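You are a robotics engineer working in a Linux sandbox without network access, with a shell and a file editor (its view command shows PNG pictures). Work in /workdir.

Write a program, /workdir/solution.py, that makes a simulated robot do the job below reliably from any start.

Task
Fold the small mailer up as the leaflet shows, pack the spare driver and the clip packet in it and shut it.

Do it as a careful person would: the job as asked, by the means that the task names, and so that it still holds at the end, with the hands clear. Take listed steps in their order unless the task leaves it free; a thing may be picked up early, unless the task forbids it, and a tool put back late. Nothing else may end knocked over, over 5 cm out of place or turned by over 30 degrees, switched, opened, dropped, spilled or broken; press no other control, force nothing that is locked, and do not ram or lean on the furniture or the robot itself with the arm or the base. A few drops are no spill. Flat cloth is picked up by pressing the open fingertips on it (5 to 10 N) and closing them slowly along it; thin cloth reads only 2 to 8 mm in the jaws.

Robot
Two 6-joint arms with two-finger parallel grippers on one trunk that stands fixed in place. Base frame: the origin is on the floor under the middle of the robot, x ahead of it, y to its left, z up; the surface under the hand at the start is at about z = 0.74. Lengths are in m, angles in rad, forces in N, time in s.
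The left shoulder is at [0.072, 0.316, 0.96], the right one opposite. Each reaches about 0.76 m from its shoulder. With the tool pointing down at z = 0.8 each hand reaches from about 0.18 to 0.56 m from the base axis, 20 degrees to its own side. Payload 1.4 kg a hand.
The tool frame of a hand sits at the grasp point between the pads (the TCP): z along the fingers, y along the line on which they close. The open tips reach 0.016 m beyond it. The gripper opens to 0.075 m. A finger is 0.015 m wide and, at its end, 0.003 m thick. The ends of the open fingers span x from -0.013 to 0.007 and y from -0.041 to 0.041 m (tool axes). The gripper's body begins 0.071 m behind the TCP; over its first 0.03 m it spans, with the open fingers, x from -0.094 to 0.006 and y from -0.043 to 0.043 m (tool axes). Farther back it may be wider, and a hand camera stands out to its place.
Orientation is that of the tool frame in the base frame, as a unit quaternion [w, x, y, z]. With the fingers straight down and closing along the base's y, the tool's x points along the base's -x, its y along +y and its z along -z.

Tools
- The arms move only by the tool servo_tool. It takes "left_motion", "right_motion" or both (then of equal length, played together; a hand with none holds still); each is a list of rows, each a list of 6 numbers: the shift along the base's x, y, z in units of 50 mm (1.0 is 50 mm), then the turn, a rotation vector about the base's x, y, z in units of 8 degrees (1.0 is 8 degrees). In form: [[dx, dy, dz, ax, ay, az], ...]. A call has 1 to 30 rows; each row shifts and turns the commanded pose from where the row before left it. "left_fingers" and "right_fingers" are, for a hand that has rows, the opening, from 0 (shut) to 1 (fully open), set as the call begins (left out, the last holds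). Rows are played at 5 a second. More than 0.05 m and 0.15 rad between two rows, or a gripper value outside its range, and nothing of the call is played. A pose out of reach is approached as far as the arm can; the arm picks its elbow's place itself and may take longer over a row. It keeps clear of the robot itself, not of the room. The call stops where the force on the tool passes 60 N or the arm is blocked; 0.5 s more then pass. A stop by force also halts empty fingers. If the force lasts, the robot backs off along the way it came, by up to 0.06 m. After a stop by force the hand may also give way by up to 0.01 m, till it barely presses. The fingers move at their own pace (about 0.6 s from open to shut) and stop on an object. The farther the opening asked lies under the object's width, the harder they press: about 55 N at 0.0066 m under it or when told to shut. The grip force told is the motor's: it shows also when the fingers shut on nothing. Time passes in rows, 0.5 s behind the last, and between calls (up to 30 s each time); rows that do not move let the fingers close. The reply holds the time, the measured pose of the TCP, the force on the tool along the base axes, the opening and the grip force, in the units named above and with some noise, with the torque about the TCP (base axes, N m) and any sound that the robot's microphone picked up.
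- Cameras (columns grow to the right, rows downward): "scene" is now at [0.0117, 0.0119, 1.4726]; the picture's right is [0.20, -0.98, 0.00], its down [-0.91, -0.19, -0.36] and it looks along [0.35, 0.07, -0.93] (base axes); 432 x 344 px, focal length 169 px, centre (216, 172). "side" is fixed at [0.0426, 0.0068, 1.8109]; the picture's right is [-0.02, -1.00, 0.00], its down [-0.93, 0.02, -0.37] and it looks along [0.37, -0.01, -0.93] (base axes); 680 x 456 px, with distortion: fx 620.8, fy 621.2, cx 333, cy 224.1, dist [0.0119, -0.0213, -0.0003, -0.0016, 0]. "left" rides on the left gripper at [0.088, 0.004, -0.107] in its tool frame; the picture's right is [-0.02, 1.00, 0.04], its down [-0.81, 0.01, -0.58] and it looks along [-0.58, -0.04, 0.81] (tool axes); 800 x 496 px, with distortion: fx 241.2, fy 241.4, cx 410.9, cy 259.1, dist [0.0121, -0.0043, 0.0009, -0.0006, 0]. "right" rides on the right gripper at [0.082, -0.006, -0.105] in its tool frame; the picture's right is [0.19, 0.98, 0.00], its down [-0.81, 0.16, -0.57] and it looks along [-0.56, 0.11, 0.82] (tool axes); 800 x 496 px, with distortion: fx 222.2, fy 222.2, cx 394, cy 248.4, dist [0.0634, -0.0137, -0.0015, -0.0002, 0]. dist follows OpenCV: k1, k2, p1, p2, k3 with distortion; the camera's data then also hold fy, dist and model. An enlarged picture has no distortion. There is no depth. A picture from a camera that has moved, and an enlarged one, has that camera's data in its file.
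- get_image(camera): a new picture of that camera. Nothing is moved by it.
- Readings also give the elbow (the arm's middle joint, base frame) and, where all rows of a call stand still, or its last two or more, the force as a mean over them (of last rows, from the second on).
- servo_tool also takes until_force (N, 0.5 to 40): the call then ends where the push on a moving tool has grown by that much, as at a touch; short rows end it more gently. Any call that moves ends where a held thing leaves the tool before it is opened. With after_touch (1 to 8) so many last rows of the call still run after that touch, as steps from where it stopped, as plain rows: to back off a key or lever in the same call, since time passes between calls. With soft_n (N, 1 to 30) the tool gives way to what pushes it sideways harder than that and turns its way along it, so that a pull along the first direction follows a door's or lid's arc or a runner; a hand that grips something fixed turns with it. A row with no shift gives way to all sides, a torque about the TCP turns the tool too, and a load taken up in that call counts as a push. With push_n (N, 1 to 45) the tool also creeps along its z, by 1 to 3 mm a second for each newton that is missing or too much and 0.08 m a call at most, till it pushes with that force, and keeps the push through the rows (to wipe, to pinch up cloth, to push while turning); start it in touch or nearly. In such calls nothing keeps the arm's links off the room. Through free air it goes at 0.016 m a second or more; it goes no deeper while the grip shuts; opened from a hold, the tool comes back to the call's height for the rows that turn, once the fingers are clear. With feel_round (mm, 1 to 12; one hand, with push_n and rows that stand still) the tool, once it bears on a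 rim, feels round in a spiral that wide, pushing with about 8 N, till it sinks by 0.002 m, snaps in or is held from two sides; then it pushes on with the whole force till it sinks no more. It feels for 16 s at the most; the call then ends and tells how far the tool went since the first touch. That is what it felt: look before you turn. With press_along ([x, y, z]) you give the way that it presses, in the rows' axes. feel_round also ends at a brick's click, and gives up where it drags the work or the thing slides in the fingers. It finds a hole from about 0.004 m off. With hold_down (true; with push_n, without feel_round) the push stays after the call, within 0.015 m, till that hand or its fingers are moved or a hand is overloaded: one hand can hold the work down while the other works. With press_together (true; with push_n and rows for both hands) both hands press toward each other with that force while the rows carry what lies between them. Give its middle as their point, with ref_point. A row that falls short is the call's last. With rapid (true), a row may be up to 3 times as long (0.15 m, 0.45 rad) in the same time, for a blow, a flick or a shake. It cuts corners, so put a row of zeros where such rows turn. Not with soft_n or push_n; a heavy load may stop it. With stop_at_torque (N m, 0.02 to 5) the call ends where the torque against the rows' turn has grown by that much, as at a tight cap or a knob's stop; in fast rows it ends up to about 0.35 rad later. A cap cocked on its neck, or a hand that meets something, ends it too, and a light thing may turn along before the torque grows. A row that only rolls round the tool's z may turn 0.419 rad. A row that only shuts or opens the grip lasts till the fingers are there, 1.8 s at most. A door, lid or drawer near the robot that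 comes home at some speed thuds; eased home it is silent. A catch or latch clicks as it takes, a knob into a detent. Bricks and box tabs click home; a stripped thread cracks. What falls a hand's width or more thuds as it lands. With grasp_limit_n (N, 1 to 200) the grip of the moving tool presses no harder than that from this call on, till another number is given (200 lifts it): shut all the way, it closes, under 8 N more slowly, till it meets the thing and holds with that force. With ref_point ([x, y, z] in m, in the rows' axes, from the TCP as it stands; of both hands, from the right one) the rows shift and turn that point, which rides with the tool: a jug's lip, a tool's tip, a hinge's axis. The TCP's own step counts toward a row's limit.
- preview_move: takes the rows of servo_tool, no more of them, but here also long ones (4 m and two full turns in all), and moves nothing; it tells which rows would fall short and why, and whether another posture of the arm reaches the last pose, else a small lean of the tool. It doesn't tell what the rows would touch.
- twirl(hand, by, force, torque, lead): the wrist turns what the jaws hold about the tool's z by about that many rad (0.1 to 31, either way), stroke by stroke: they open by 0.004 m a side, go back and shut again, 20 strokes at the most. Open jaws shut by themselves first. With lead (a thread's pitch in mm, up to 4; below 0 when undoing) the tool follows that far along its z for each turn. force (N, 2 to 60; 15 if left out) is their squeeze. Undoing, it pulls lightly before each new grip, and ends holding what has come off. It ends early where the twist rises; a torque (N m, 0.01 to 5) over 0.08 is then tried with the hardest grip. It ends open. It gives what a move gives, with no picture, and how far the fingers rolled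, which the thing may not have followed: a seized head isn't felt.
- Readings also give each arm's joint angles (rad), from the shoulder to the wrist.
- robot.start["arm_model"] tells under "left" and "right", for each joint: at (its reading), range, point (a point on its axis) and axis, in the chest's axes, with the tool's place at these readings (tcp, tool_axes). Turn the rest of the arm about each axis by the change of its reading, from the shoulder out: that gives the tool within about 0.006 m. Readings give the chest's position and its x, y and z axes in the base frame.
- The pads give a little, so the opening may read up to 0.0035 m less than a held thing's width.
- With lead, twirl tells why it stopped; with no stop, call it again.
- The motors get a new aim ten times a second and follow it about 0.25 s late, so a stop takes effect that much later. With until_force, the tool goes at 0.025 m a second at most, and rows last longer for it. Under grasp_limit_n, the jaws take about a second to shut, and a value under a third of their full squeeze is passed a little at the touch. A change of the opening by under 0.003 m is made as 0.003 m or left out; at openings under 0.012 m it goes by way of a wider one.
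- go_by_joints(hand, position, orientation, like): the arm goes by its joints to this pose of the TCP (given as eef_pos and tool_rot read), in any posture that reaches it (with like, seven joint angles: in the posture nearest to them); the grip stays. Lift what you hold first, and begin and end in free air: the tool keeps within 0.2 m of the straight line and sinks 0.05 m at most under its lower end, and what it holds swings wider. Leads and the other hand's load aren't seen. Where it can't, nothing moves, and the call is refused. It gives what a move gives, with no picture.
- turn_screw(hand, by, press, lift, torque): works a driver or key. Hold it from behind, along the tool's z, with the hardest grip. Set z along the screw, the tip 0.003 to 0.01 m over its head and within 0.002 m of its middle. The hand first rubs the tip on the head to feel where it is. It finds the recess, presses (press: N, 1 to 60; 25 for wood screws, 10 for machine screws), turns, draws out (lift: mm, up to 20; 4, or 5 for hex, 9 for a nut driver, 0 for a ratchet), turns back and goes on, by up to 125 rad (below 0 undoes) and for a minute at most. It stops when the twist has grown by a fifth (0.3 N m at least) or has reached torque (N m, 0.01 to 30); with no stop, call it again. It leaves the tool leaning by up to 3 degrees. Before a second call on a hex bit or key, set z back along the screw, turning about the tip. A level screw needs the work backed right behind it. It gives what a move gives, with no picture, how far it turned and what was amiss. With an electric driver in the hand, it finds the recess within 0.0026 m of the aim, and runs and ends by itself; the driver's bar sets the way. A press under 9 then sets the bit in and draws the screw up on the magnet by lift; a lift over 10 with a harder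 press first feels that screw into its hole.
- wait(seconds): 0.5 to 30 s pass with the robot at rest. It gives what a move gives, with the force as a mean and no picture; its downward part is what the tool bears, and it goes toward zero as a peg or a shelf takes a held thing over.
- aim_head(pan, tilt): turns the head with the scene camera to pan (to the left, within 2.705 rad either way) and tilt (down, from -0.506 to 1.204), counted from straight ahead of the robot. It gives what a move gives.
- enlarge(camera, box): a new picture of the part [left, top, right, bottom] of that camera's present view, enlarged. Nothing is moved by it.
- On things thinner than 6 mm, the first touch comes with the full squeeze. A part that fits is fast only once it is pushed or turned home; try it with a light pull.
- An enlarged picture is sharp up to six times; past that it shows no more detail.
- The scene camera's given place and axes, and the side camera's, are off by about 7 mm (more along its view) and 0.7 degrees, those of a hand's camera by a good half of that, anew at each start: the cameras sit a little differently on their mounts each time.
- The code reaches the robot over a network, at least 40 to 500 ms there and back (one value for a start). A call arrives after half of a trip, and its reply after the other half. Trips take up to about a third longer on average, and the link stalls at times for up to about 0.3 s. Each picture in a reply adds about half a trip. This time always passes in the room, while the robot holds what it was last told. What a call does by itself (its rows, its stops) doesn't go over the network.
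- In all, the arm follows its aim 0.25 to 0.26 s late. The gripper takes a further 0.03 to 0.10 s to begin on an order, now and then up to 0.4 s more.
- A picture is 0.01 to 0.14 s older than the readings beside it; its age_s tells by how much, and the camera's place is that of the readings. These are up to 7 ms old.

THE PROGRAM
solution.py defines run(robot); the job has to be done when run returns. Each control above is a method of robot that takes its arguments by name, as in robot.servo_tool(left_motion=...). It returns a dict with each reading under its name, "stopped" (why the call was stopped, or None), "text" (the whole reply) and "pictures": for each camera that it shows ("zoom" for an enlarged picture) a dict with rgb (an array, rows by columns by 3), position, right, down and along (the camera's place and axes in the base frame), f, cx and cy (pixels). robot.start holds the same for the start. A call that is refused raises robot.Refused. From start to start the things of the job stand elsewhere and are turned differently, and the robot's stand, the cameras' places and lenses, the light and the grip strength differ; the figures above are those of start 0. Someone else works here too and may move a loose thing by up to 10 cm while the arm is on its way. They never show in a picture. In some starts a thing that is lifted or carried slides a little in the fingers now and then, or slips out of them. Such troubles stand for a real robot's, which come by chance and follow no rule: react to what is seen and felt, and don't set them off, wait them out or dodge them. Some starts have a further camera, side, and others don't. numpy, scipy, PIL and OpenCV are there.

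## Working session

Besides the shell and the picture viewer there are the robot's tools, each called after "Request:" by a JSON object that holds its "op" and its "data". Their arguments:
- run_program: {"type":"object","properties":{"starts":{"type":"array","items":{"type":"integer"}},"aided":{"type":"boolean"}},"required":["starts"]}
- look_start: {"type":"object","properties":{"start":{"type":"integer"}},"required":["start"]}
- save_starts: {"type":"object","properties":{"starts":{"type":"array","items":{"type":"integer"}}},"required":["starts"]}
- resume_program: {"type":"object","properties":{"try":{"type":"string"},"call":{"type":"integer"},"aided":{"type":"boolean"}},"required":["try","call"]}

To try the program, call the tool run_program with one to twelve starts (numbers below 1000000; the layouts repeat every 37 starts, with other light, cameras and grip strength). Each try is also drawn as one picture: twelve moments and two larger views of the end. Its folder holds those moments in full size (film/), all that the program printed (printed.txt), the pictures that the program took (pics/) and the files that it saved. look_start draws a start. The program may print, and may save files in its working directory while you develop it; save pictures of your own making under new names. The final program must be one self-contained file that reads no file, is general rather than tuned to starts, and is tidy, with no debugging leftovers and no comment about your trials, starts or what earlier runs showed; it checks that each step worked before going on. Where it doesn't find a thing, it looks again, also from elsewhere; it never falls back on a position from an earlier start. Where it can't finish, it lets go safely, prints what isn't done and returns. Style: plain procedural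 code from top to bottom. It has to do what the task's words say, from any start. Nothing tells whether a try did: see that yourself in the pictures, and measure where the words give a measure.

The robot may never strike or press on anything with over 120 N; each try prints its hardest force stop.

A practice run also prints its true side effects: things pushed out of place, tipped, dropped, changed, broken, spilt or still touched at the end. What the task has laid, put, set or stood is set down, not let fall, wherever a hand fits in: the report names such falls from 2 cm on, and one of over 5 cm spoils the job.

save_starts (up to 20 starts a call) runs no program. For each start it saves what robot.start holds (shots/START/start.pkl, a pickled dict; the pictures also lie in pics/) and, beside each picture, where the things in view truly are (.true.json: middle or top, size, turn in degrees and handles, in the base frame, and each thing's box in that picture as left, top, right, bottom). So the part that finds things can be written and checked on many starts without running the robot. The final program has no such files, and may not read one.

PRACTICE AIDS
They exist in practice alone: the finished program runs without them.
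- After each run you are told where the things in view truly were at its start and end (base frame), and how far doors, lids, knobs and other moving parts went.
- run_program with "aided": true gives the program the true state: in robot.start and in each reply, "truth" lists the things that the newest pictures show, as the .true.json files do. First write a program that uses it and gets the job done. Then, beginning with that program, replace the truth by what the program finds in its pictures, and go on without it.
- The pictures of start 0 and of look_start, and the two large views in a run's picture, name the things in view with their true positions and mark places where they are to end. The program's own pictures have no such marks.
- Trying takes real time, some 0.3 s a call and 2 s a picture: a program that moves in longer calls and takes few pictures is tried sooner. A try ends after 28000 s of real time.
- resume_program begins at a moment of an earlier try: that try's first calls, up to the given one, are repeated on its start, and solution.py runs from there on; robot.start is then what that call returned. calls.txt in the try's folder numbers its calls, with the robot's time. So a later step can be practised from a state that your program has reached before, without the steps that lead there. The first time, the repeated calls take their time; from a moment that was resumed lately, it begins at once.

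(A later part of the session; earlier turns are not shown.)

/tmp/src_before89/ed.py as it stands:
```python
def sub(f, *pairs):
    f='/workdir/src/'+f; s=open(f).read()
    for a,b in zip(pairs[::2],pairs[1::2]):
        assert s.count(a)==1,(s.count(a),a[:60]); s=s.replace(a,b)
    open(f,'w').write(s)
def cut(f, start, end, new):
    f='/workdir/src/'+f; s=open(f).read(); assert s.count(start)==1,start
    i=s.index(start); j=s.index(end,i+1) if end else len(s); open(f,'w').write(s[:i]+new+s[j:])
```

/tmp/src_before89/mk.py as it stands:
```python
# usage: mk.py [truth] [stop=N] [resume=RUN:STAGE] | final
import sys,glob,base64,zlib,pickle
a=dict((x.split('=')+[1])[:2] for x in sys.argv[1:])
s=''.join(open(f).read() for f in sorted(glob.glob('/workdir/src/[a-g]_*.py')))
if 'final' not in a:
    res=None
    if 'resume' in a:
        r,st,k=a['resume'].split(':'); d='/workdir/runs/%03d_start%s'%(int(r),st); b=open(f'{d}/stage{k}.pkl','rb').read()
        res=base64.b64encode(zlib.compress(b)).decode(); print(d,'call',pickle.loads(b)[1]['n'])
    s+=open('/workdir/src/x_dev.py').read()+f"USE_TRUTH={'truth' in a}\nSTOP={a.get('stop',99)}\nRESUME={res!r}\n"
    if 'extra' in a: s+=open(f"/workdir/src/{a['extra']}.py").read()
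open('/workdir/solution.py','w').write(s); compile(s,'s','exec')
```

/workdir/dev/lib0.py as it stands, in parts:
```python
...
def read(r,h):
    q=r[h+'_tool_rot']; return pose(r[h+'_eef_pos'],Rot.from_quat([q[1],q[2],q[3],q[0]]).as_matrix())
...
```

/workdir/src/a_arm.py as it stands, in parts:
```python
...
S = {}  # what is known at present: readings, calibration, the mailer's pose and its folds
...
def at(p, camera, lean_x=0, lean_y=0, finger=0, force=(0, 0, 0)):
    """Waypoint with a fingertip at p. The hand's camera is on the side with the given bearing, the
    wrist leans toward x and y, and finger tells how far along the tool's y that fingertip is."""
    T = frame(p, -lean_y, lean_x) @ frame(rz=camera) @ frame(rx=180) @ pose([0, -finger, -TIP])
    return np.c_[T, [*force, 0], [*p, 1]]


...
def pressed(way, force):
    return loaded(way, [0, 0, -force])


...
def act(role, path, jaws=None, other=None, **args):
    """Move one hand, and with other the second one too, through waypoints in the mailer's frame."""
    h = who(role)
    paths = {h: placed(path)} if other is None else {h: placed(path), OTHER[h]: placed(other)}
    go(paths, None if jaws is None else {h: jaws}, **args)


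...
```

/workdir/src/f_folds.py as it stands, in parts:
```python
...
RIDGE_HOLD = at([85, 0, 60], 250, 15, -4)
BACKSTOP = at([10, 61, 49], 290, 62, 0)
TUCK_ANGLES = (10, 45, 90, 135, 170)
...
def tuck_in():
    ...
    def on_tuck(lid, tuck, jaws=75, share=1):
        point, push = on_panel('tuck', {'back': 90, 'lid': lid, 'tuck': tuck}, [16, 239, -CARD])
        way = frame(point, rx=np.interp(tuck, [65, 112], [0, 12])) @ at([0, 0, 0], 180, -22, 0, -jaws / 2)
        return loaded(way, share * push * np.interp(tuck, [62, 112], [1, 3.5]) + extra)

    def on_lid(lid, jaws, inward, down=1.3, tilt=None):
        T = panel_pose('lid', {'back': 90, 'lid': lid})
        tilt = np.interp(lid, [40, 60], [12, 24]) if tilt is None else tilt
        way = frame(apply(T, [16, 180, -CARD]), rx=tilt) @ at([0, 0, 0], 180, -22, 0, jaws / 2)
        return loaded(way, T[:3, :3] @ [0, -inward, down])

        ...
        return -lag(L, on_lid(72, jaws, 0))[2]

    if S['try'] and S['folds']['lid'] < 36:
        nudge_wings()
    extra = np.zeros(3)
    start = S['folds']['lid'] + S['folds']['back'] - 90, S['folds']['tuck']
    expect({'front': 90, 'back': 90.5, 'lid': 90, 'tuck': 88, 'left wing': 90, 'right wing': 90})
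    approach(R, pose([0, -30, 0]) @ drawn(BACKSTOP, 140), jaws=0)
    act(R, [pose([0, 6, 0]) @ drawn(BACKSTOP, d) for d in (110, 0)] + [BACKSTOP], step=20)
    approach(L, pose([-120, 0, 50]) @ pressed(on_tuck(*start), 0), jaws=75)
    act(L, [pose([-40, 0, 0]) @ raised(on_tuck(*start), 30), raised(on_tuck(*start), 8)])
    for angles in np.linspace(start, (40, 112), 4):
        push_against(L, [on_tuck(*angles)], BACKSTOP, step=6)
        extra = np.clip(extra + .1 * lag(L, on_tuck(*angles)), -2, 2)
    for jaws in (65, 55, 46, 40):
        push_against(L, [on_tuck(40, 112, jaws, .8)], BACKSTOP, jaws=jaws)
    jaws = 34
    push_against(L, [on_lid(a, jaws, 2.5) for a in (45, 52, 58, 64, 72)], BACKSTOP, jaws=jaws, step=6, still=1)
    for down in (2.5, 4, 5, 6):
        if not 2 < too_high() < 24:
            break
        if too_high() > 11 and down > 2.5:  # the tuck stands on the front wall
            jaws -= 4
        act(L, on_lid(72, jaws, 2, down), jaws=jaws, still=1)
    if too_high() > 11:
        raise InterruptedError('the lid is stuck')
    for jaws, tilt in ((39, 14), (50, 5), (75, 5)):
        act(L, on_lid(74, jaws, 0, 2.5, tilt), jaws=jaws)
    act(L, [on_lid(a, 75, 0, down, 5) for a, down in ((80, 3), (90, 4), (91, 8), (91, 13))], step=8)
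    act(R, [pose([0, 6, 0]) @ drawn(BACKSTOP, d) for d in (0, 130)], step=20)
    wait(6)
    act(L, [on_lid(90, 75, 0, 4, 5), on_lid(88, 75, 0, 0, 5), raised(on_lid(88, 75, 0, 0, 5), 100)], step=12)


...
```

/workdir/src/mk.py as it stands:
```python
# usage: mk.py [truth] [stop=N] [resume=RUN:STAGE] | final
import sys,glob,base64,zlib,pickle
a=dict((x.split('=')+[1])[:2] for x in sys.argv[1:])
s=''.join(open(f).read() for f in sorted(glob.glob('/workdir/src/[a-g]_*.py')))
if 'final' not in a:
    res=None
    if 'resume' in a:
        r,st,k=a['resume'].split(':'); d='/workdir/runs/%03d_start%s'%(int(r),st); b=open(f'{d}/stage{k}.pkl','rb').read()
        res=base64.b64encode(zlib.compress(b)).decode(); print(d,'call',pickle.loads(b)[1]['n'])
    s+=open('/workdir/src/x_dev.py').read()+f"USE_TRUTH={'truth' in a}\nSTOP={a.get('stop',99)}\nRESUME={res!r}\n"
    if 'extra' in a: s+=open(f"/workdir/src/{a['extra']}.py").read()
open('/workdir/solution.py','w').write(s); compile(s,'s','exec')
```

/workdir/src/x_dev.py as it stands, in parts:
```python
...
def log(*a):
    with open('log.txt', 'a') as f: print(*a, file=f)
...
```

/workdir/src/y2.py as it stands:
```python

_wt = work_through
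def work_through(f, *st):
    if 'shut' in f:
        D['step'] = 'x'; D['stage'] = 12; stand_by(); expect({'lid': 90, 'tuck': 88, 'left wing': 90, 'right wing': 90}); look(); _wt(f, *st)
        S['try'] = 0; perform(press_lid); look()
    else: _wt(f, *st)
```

```bash
cd /workdir && grep -E "^[=!>]|tuck_in\+|push_against|press_lid\+" runs/092_start69/log.txt | sed -E 's/ [LR](top|inner)=\S+//g; s/^\. [0-9]+ //' | cut -c1-150 | head -30
```

```text
= 544 x moved(1 10 -6) lid=51 tuck=64/55 Lwing=91/89 Rwing=91
> 544 tuck_in  
tuck_in+23 r(12 61 47)e(2 0 -2)F(-0 2 -1)g0.0
tuck_in+25 l(17 -58 114)e(1 -4 -1)F(-4 -5 -1)g74.9
push_against+3 l(16 -55 107)e(0 -1 1)F(-0 -2 1)g74.9 r(11 60 47)e(1 -1 -2)F(-1 -0 -0)g0.0 tuck=63
push_against+3 l(13 -51 99)e(-3 -4 -7)F(3 5 0)g74.9 r(11 60 48)e(1 -1 -1)F(0 1 -1)g0.0 box(-2 1 -2 0) lid=54 tuck=76
push_against+3 l(14 -40 102)e(-2 -1 -5)F(1 2 0)g74.9 r(11 62 48)e(1 1 -1)F(0 3 0)g0.0 box(-1 3 -1 0) lid=48 tuck=94
push_against+3 l(16 -25 109)e(0 3 1)F(1 1 2)g74.9 r(11 62 48)e(1 1 -1)F(0 4 0)g0.0 box(0 2 -1 0) lid=40 tuck=115
push_against+3 l(16 -24 110)e(0 4 2)F(0 -0 2)g65.4 r(11 63 48)e(1 2 -1)F(-1 2 0)g0.0 box(0 2 -1 0)
push_against+3 l(17 -23 109)e(1 5 1)F(0 -0 1)g55.5 r(11 63 48)e(1 2 -1)F(0 2 0)g0.0 box(1 3 -0 0)
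push_against+3 l(17 -23 110)e(1 5 2)F(-1 -2 2)g46.7 r(11 63 48)e(1 2 -1)F(0 2 -1)g0.0 box(1 3 -0 0)
push_against+3 l(18 -23 111)e(2 5 2)F(2 3 1)g39.5 r(11 64 48)e(1 3 -1)F(1 3 -0)g0.0 box(1 3 -0 0)
! TEXT 557 push_against+3 stopped in row 12 (left hand): the held thing left the tool; the commanded pose is now the measured one
push_against+3 l(12 -17 79)e(-4 -1 -2)F(0 1 2)g33.8 r(11 64 48)e(1 3 -1)F(1 2 -1)g0.0 box(-1 5 -2 0) lid=75 tuck=85
tuck_in+42 l(13 -22 73)e(-3 -6 -6)F(-1 -2 1)g39.1 box(-2 0 -2 0) lid=78 tuck=70
tuck_in+42 l(12 -22 73)e(-4 -6 -6)F(-1 -1 1)g50.2 box(-2 -3 -2 0)
tuck_in+42 l(12 -22 70)e(-4 -6 -9)F(1 1 1)g74.9 box(-4 -6 -3 0) lid=81
tuck_in+43 l(12 -20 65)e(-4 -1 7)F(-1 -1 16)g74.9 box(-3 -6 -3 0) lid=86 tuck=46
tuck_in+44 r(124 63 107)e(-1 -4 -3)F(-0 4 -2)g0.0 box(-3 -6 -3 0) tuck=44
tuck_in+46 l(14 -19 157)e(-2 -0 -5)F(0 -1 -0)g74.9 box(0 -9 -3 0) lid=53 tuck=56
= 567 tuck_in moved(1 -9 -3) tuck=62/56
> 567 tuck_in  1
tuck_in+23 r(10 60 48)e(0 -1 -1)F(0 1 -1)g0.0
tuck_in+25 l(14 -58 114)e(-2 -1 1)F(-3 -5 0)g74.9
push_against+3 l(13 -54 104)e(-3 2 -1)F(-0 -1 0)g74.9 r(11 59 47)e(1 -2 -2)F(-0 -2 0)g0.0 lid=55 tuck=64
push_against+3 l(13 -51 100)e(-3 -2 -5)F(1 1 1)g74.9 r(10 59 48)e(0 -2 -1)F(1 1 -1)g0.0 tuck=73
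push_against+3 l(12 -41 102)e(-4 -2 -5)F(-1 -3 0)g74.9 r(10 62 48)e(-0 1 -1)F(1 3 -0)g0.0 box(-1 2 -1 0) lid=50 tuck=89
push_against+3 l(14 -26 109)e(-2 2 1)F(0 -2 1)g74.9 r(10 62 49)e(0 1 -0)F(0 4 -1)g0.0 box(0 2 -0 0) lid=42 tuck=113
push_against+3 l(16 -26 110)e(-0 2 2)F(-0 -1 1)g65.4 r(11 63 48)e(1 2 -1)F(1 3 0)g0.0 box(1 3 -0 0) tuck=111
push_against+3 l(16 -25 110)e(0 3 2)F(-0 -2 2)g55.5 r(11 63 48)e(1 2 -1)F(2 3 -0)g0.0 box(1 3 0 0) tuck=113
```

```bash
cd /workdir && cat > /tmp/e.py <<'E'
exec(open('/workdir/src/ed.py').read())
sub('f_folds.py',"BACKSTOP = at([10, 61, 49], 290, 62, 0)","BACKSTOP = at([10, 61, 49], 290, 62, 0, force=(0, -1.2, 0))",
" + [BACKSTOP], step=20)"," + [pressed(BACKSTOP, 0)], step=20)",
"    jaws = 34\n","    jaws = 30 if S['try'] else 33\n",
"[on_lid(a, jaws, 2.5) for a in (45,","[on_lid(a, jaws, 3.2 + .5 * S['try']) for a in (45,",
"act(L, on_lid(72, jaws, 2, down), jaws=jaws, still=1)","push_against(L, [on_lid(72, jaws, 2.5, down)], BACKSTOP, jaws=jaws, still=1)",
"act(L, on_lid(74, jaws, 0, 2.5, tilt), jaws=jaws)","act(L, on_lid(74, jaws, 0, 2.5, tilt), jaws=jaws, other=pressed(BACKSTOP, 0))")
E
python3 /tmp/e.py; cat >> src/y2.py <<'E'
_pa = push_against
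def push_against(role, path, hold, **a):
    a.pop('still', 0)
    for w in path: _pa(role, [w], hold, **a)
E
cat > dev/t.sh <<'E'
# t.sh RUNDIR: tuck_in trace
grep -E "^[=!>].*(tuck_in|press_lid)|tuck_in\+|push_against|press_lid\+" /workdir/runs/$1/log.txt | sed -n '/^> .*tuck_in/,$p' | sed -E 's/ [LR](top|inner|wing)=\S+//g; s/^\. [0-9]+ \S+ l\([^)]*\)//; s/ r\([^)]*\)e\S+ \S+ \S+F\([^)]*\)g0.0//; s/F\([^)]*\)/ /; s/stopped in (row [0-9]+).*/\1/' | cut -c1-80 | tr '\n' '|' | sed 's/|>/\n>/g'; echo
E
python3 src/mk.py resume=88:69:12 extra=y2
```

```text
/workdir/runs/088_start69 call 541
```

Request:
{"op": "resume_program", "data": {"try": "088_start69", "call": 571, "aided": true}}

```text
start 69: the program ran to its end; ended at 1240 s after 37 calls; force stops 0; side effects: none; picture: runs/093_start69/film.png
truly, at the start (base frame, m): small mailer middle [0.373, -0.055, 0.74], turned -32.0 degrees; spare driver middle [0.244, 0.314, 0.748], turned 162.0 degrees; small mailer inside top [0.375, -0.051, 0.742], turned -32.0 degrees; clip packet middle [0.496, -0.361, 0.747], turned -90.0 degrees; small mailer left inner wall middle [0.22, 0.042, 0.74], turned to -0.0 degrees (shut 90.0, open 0.0); small mailer left wall top middle [0.247, 0.025, 0.74], turned to -0.0 degrees (shut 90.0, open 0.0); small mailer left back ear middle [0.325, 0.069, 0.74], turned to 0.0 degrees (shut 90.0, open 0.0); small mailer left outer wall middle [0.274, 0.008, 0.74], turned to -0.0 degrees (shut 90.0, open 0.0); small mailer left lid wing middle [0.376, 0.133, 0.74], turned to 0.0 degrees (shut 90.0, open 0.0); small mailer left front ear middle [0.24, -0.064, 0.74], turned to -0.0 degrees (shut 90.0, open 0.0); small mailer back wall middle [0.416, 0.013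, 0.74], turned to -0.0 degrees (shut 90.0, open 0.0); small mailer lid middle [0.458, 0.08, 0.74], turned to -0.0 degrees (shut 90.0, open 0.0); small mailer front wall middle [0.33, -0.123, 0.74], turned to 0.0 degrees (shut 90.0, open 0.0); small mailer tuck flap middle [0.499, 0.143, 0.74], turned to -0.0 degrees (shut 90.0, open 0.0); small mailer right back ear middle [0.506, -0.046, 0.74], turned to 0.0 degrees (shut 90.0, open 0.0); small mailer right lid wing middle [0.541, 0.028, 0.74], turned to 0.0 degrees (shut 90.0, open 0.0)
truly, at the end (base frame, m): small mailer middle [0.419, 0.007, 0.74], turned -100.0 degrees; spare driver middle [0.434, 0.002, 0.751], turned -99.0 degrees; small mailer inside top [0.423, 0.006, 0.742], turned -100.0 degrees; clip packet middle [0.431, 0.004, 0.769], turned 81.0 degrees; small mailer right wall top middle [0.405, -0.077, 0.798], turned to 86.2 degrees (shut 90.0, open 0.0); small mailer left wall top middle [0.434, 0.091, 0.799], turned to 84.6 degrees (shut 90.0, open 0.0); small mailer right outer wall middle [0.404, -0.08, 0.769], turned to 89.5 degrees (shut 90.0, open 0.0); small mailer left outer wall middle [0.435, 0.094, 0.769], turned to 89.5 degrees (shut 90.0, open 0.0); small mailer right front ear middle [0.376, -0.072, 0.768], turned to 89.4 degrees (shut 90.0, open 0.0); small mailer right inner wall middle [0.405, -0.073, 0.77], turned to 93.0 degrees (shut 90.0, open 0.0); small mailer left inner wall middle [0.434, 0.087, 0.771], turned to 94.7 degrees (shut 90.0, open 0.0); small mailer right lid wing middle [0.407, -0.068, 0.775], turned to 91.7 degrees (shut 90.0, open 0.0); small mailer left lid wing middle [0.434, 0.083, 0.775], turned to 89.0 degrees (shut 90.0, open 0.0); small mailer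 front wall middle [0.368, 0.016, 0.769], turned to 89.3 degrees (shut 90.0, open 0.0); small mailer tuck flap middle [0.371, 0.016, 0.768], turned to 88.1 degrees (shut 90.0, open 0.0); small mailer lid middle [0.42, 0.007, 0.796], turned to 91.5 degrees (shut 90.0, open 0.0)
truly, parts that move: small mailer left inner wall turns from 90 (shut) to 0 (open) degrees: -0 at the start, -0 to 94.7 on the way, 94.7 at the end; small mailer left wall top turns from 90 (shut) to 0 (open) degrees: -0 at the start, -0 to 84.6 on the way, 84.6 at the end; small mailer left back ear turns from 90 (shut) to 0 (open) degrees: 0 at the start, 0 to 0 on the way, 0 at the end; small mailer left outer wall turns from 90 (shut) to 0 (open) degrees: -0 at the start, -0 to 89.5 on the way, 89.5 at the end; small mailer left lid wing turns from 90 (shut) to 0 (open) degrees: 0 at the start, 0 to 89 on the way, 89 at the end; small mailer left front ear turns from 90 (shut) to 0 (open) degrees: -0 at the start, -0 to -0 on the way, -0 at the end; small mailer back wall turns from 90 (shut) to 0 (open) degrees: -0 at the start, -0 to 91.2 on the way, 91.2 at the end; small mailer lid turns from 90 (shut) to 0 (open) degrees: -0 at the start, -0 to 91.5 on the way, 91.5 at the end
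```

```bash
cd /workdir && bash dev/t.sh 093_start69
```

```text
> 544 tuck_in  |. 546 tuck_in+23|e(1 -3 0) g74.9|e(-0 -1 -2) g74.9 box(-1 -2 -1 0) lid=54 tuck=65|e(-2 -4 -5) g74.9 box(-2 -2 -1 0) tuck=78|e(-2 -2 -4) g74.9 box(-2 -3 -2 0) lid=48 tuck=99|e(-1 2 1) g74.9 box(-1 -3 -1 0) lid=40 tuck=120|e(-1 4 2) g65.4 box(-1 -3 -1 0) tuck=123|e(0 5 2) g55.5 box(-1 -3 -1 0)|e(-0 5 2) g45.6 box(-0 -3 -1 0)|e(2 5 3) g39.9 box(-0 -3 -1 0) tuck=125|e(-2 -8 -8) g33.4 box(-1 -2 -2 0) lid=53 tuck=112|e(-3 -7 -9) g33.4 box(-1 -2 -2 0) lid=60|e(-3 -5 -7) g33.4 box(-1 -2 -2 0) lid=64 tuck=111|e(-3 -3 -5) g33.4 box(-1 -2 -2 0) lid=68|e(-3 -1 -0) g33.4 box(-1 -2 -2 0) lid=72 tuck=108|e(-2 -10 -8) g39.9 box(-2 -12 -4 0) lid=80 tuck=98|e(-3 -11 -10) g49.8 box(-2 -14 -4 0)|e(-5 -9 -12) g74.9 box(-3 -18 -4 0) lid=82 tuck=97|e(-5 -5 1) g74.9 box(-3 -18 -4 0) lid=92 front=89 tuck=88|. 566 tuck_in+44 box(-3 -18 -4 0)|e(-1 -2 -6) g74.9 box(-3 -17 -4 0)|= 570 tuck_in moved(-2 -17 -4) lid=91 tuck=88
> 570 press_lid  |e(-1 -2 -2) g0.0|= 578 press_lid moved(0 0 0)|
```

```bash
cd /workdir && cat > /tmp/e.py <<'E'
exec(open('/workdir/src/ed.py').read())
sub('f_folds.py',"force=(0, -1.2, 0)","force=(0, -.6, 0)",
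"on_lid(74, jaws, 0, 2.5, tilt)","on_lid(74, jaws, 1.4, 2.2, tilt)",
"[on_lid(a, 75, 0, down, 5) for a, down in ((80, 3),","[on_lid(a, 75, 1, down, 5) for a, down in ((80, 3),",
"[65, 112], [0, 12])) @ at([0, 0, 0], 180, -22,","[65, 112], [2, 12])) @ at([0, 0, 0], 180, -25,",
"rx=tilt) @ at([0, 0, 0], 180, -22,","rx=tilt) @ at([0, 0, 0], 180, -25,")
E
python3 /tmp/e.py; python3 src/mk.py; for m in "0,15,0" "10,10,6" "10,10,-6" "0,5,3"; do echo $m; python3 src/t_dry.py 385 -90 "S['folds'].update({k:90 for k in PANELS},lid=25,tuck=66); a=($m); S['box']=S['box']@frame([*a[:2],0],rz=a[2]); S['flip']=False; S['try']=0; perform(tuck_in)" 2>&1 | head -3 | cut -c1-120; done; grep -H "^- edge" runs/*/log.txt | sed -E 's/.*start([0-9]+).*edge /\1 /' | awk '{k=$1%37; e[k]=$2" "$3} END{for(k in e) if (e[k]+0>300) printf "%s: %s; ", k, e[k]; print length(e)}'
```

```text
0,15,0
10,10,6
tuck_in tuck_in+23 {'REACH right': -16}
tuck_in tuck_in+44 {'REACH right': -16}
10,10,-6
0,5,3
7: 360 0.02; 12: 350 0.17; 17: 302 -0.25; 36: 372 -0.06; 16
```

```bash
cd /workdir && ls src dev && wc -l src/*.py && cat src/mk.py && cat dev/b.sh dev/t.sh
```

```text
dev:
b.sh
clear.py
dry.py
e1.py
e2.py
e3.py
e4.py
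e5.py
e6.py
e7.py
e8.py
e9.py
ecal.py
f1.py
f10.py
f11.py
f12.py
f13.py
f14.py
f15.py
f16.py
f17.py
f18.py
f2.py
f3.py
f4.py
f5.py
f6.py
f7.py
f8.py
f9.py
g1.py
g2.py
g3.py
geo.py
k1.py
k1_4.pkl
k2.py
k3.py
kin.py
l.sh
last.sh
lay.py
lib0.py
m.sh
mail.py
mk.sh
mont.py
ov.py
p1.py
p2.py
p3.py
p4.py
peek.py
plan.py
rect.py
s.sh
st.py
st.sh
st14.py
st16.py
st6.py
steps.py
t.sh
tips.py
util.py
vis0.py

src:
a_arm.py
b_model.py
c_see.py
d_track.py
e_items.py
ed.py
ends.pkl
f_folds.py
fixcol.py
g_main.py
lay.pkl
mk.py
t_data.py
t_dry.py
t_find.py
t_lay.py
t_park.py
t_pics.py
t_show.py
t_spot.py
t_survey.py
t_track.py
t_tv.py
x_dev.py
y1.py
y2.py
   365 src/a_arm.py
    60 src/b_model.py
   355 src/c_see.py
   163 src/d_track.py
   263 src/e_items.py
     8 src/ed.py
   495 src/f_folds.py
     4 src/fixcol.py
   158 src/g_main.py
    12 src/mk.py
    12 src/t_data.py
    60 src/t_dry.py
    15 src/t_find.py
    13 src/t_lay.py
    26 src/t_park.py
    12 src/t_pics.py
     5 src/t_show.py
    10 src/t_spot.py
    20 src/t_survey.py
    29 src/t_track.py
     9 src/t_tv.py
   133 src/x_dev.py
    17 src/y1.py
    11 src/y2.py
  2255 total
# usage: mk.py [truth] [stop=N] [resume=RUN:STAGE] | final
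import sys,glob,base64,zlib,pickle
a=dict((x.split('=')+[1])[:2] for x in sys.argv[1:])
s=''.join(open(f).read() for f in sorted(glob.glob('/workdir/src/[a-g]_*.py')))
if 'final' not in a:
    res=None
    if 'resume' in a:
        r,st,k=a['resume'].split(':'); d='/workdir/runs/%03d_start%s'%(int(r),st); b=open(f'{d}/stage{k}.pkl','rb').read()
        res=base64.b64encode(zlib.compress(b)).decode(); print(d,'call',pickle.loads(b)[1]['n'])
    s+=open('/workdir/src/x_dev.py').read()+f"USE_TRUTH={'truth' in a}\nSTOP={a.get('stop',99)}\nRESUME={res!r}\n"
    if 'extra' in a: s+=open(f"/workdir/src/{a['extra']}.py").read()
open('/workdir/solution.py','w').write(s); compile(s,'s','exec')
# b.sh RUN START...: only what is unusual (repeats, cuts, big moves, tracker errors)
cd /workdir; r=$1; shift; for s in "$@"; do python3 - runs/$(printf %03d $r)_start$s/log.txt $s <<'P'
import sys,re
out=[]; L=open(sys.argv[1]).read().split('\n'); drags=sum(l.startswith('- drag') for l in L); last=None
for l in L:
    l=re.sub(r' [LR](top=81|inner=98)\S*','',l); w=l.split()
    if l.startswith('- edge'): out.append('e'+','.join(w[2:]))
    if l.startswith('= '):
        mv=[abs(int(x)) for x in re.search(r'moved\(([^)]*)',l)[1].split()]; err=re.search(r'err \[([^]]*)',l)
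        bad=[m[0] for m in re.finditer(r'(\w+)=(-?\d+)/(-?\d+)',l) if abs(int(m[2])-int(m[3]))>6 and int(m[3])>=0 and m[1][1:] not in('top','inner','wing','uck')]
        last=re.sub(r'err \[[^]]*\] tilt \S+ |moved\(-?[0-4] -?[0-4] -?[0-2]\) ?','',l[2:])
        if max(mv[:2])>12 or mv[2]>5 or bad or 'views' in l or err and max(abs(float(x)) for x in err[1].split())>2.5: out.append(l[2:]); last=None
    if l.startswith('> ') and w[-1] in '123' and len(w)>3 and w[2]!='<lambda>': out+= [f'AGAIN({last or w[2]})']
    if l.startswith('> ') and w[2] in('regrip_side','press_lid','push_mailer'): out.append(l[2:])
    if l.startswith('!') and not re.search(r'let_go\+|heard: click|held thing left|wait\+1',l): out.append(re.sub(r'^! (TEXT )?|; the commanded.*|approached as far.*','',l)[:90])
    if l.startswith('# end') or 'Error' in l: out.append((last or '')+' '+l)
print(f'[{sys.argv[2]}] {drags} strokes;','|'.join(out))
P
done
# t.sh RUNDIR: tuck_in trace
grep -E "^[=!>].*(tuck_in|press_lid)|tuck_in\+|push_against|press_lid\+" /workdir/runs/$1/log.txt | sed -n '/^> .*tuck_in/,$p' | sed -E 's/ [LR](top|inner|wing)=\S+//g; s/^\. [0-9]+ \S+ l\([^)]*\)//; s/ r\([^)]*\)e\S+ \S+ \S+F\([^)]*\)g0.0//; s/F\([^)]*\)/ /; s/stopped in (row [0-9]+).*/\1/' | cut -c1-80 | tr '\n' '|' | sed 's/|>/\n>/g'; echo
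```

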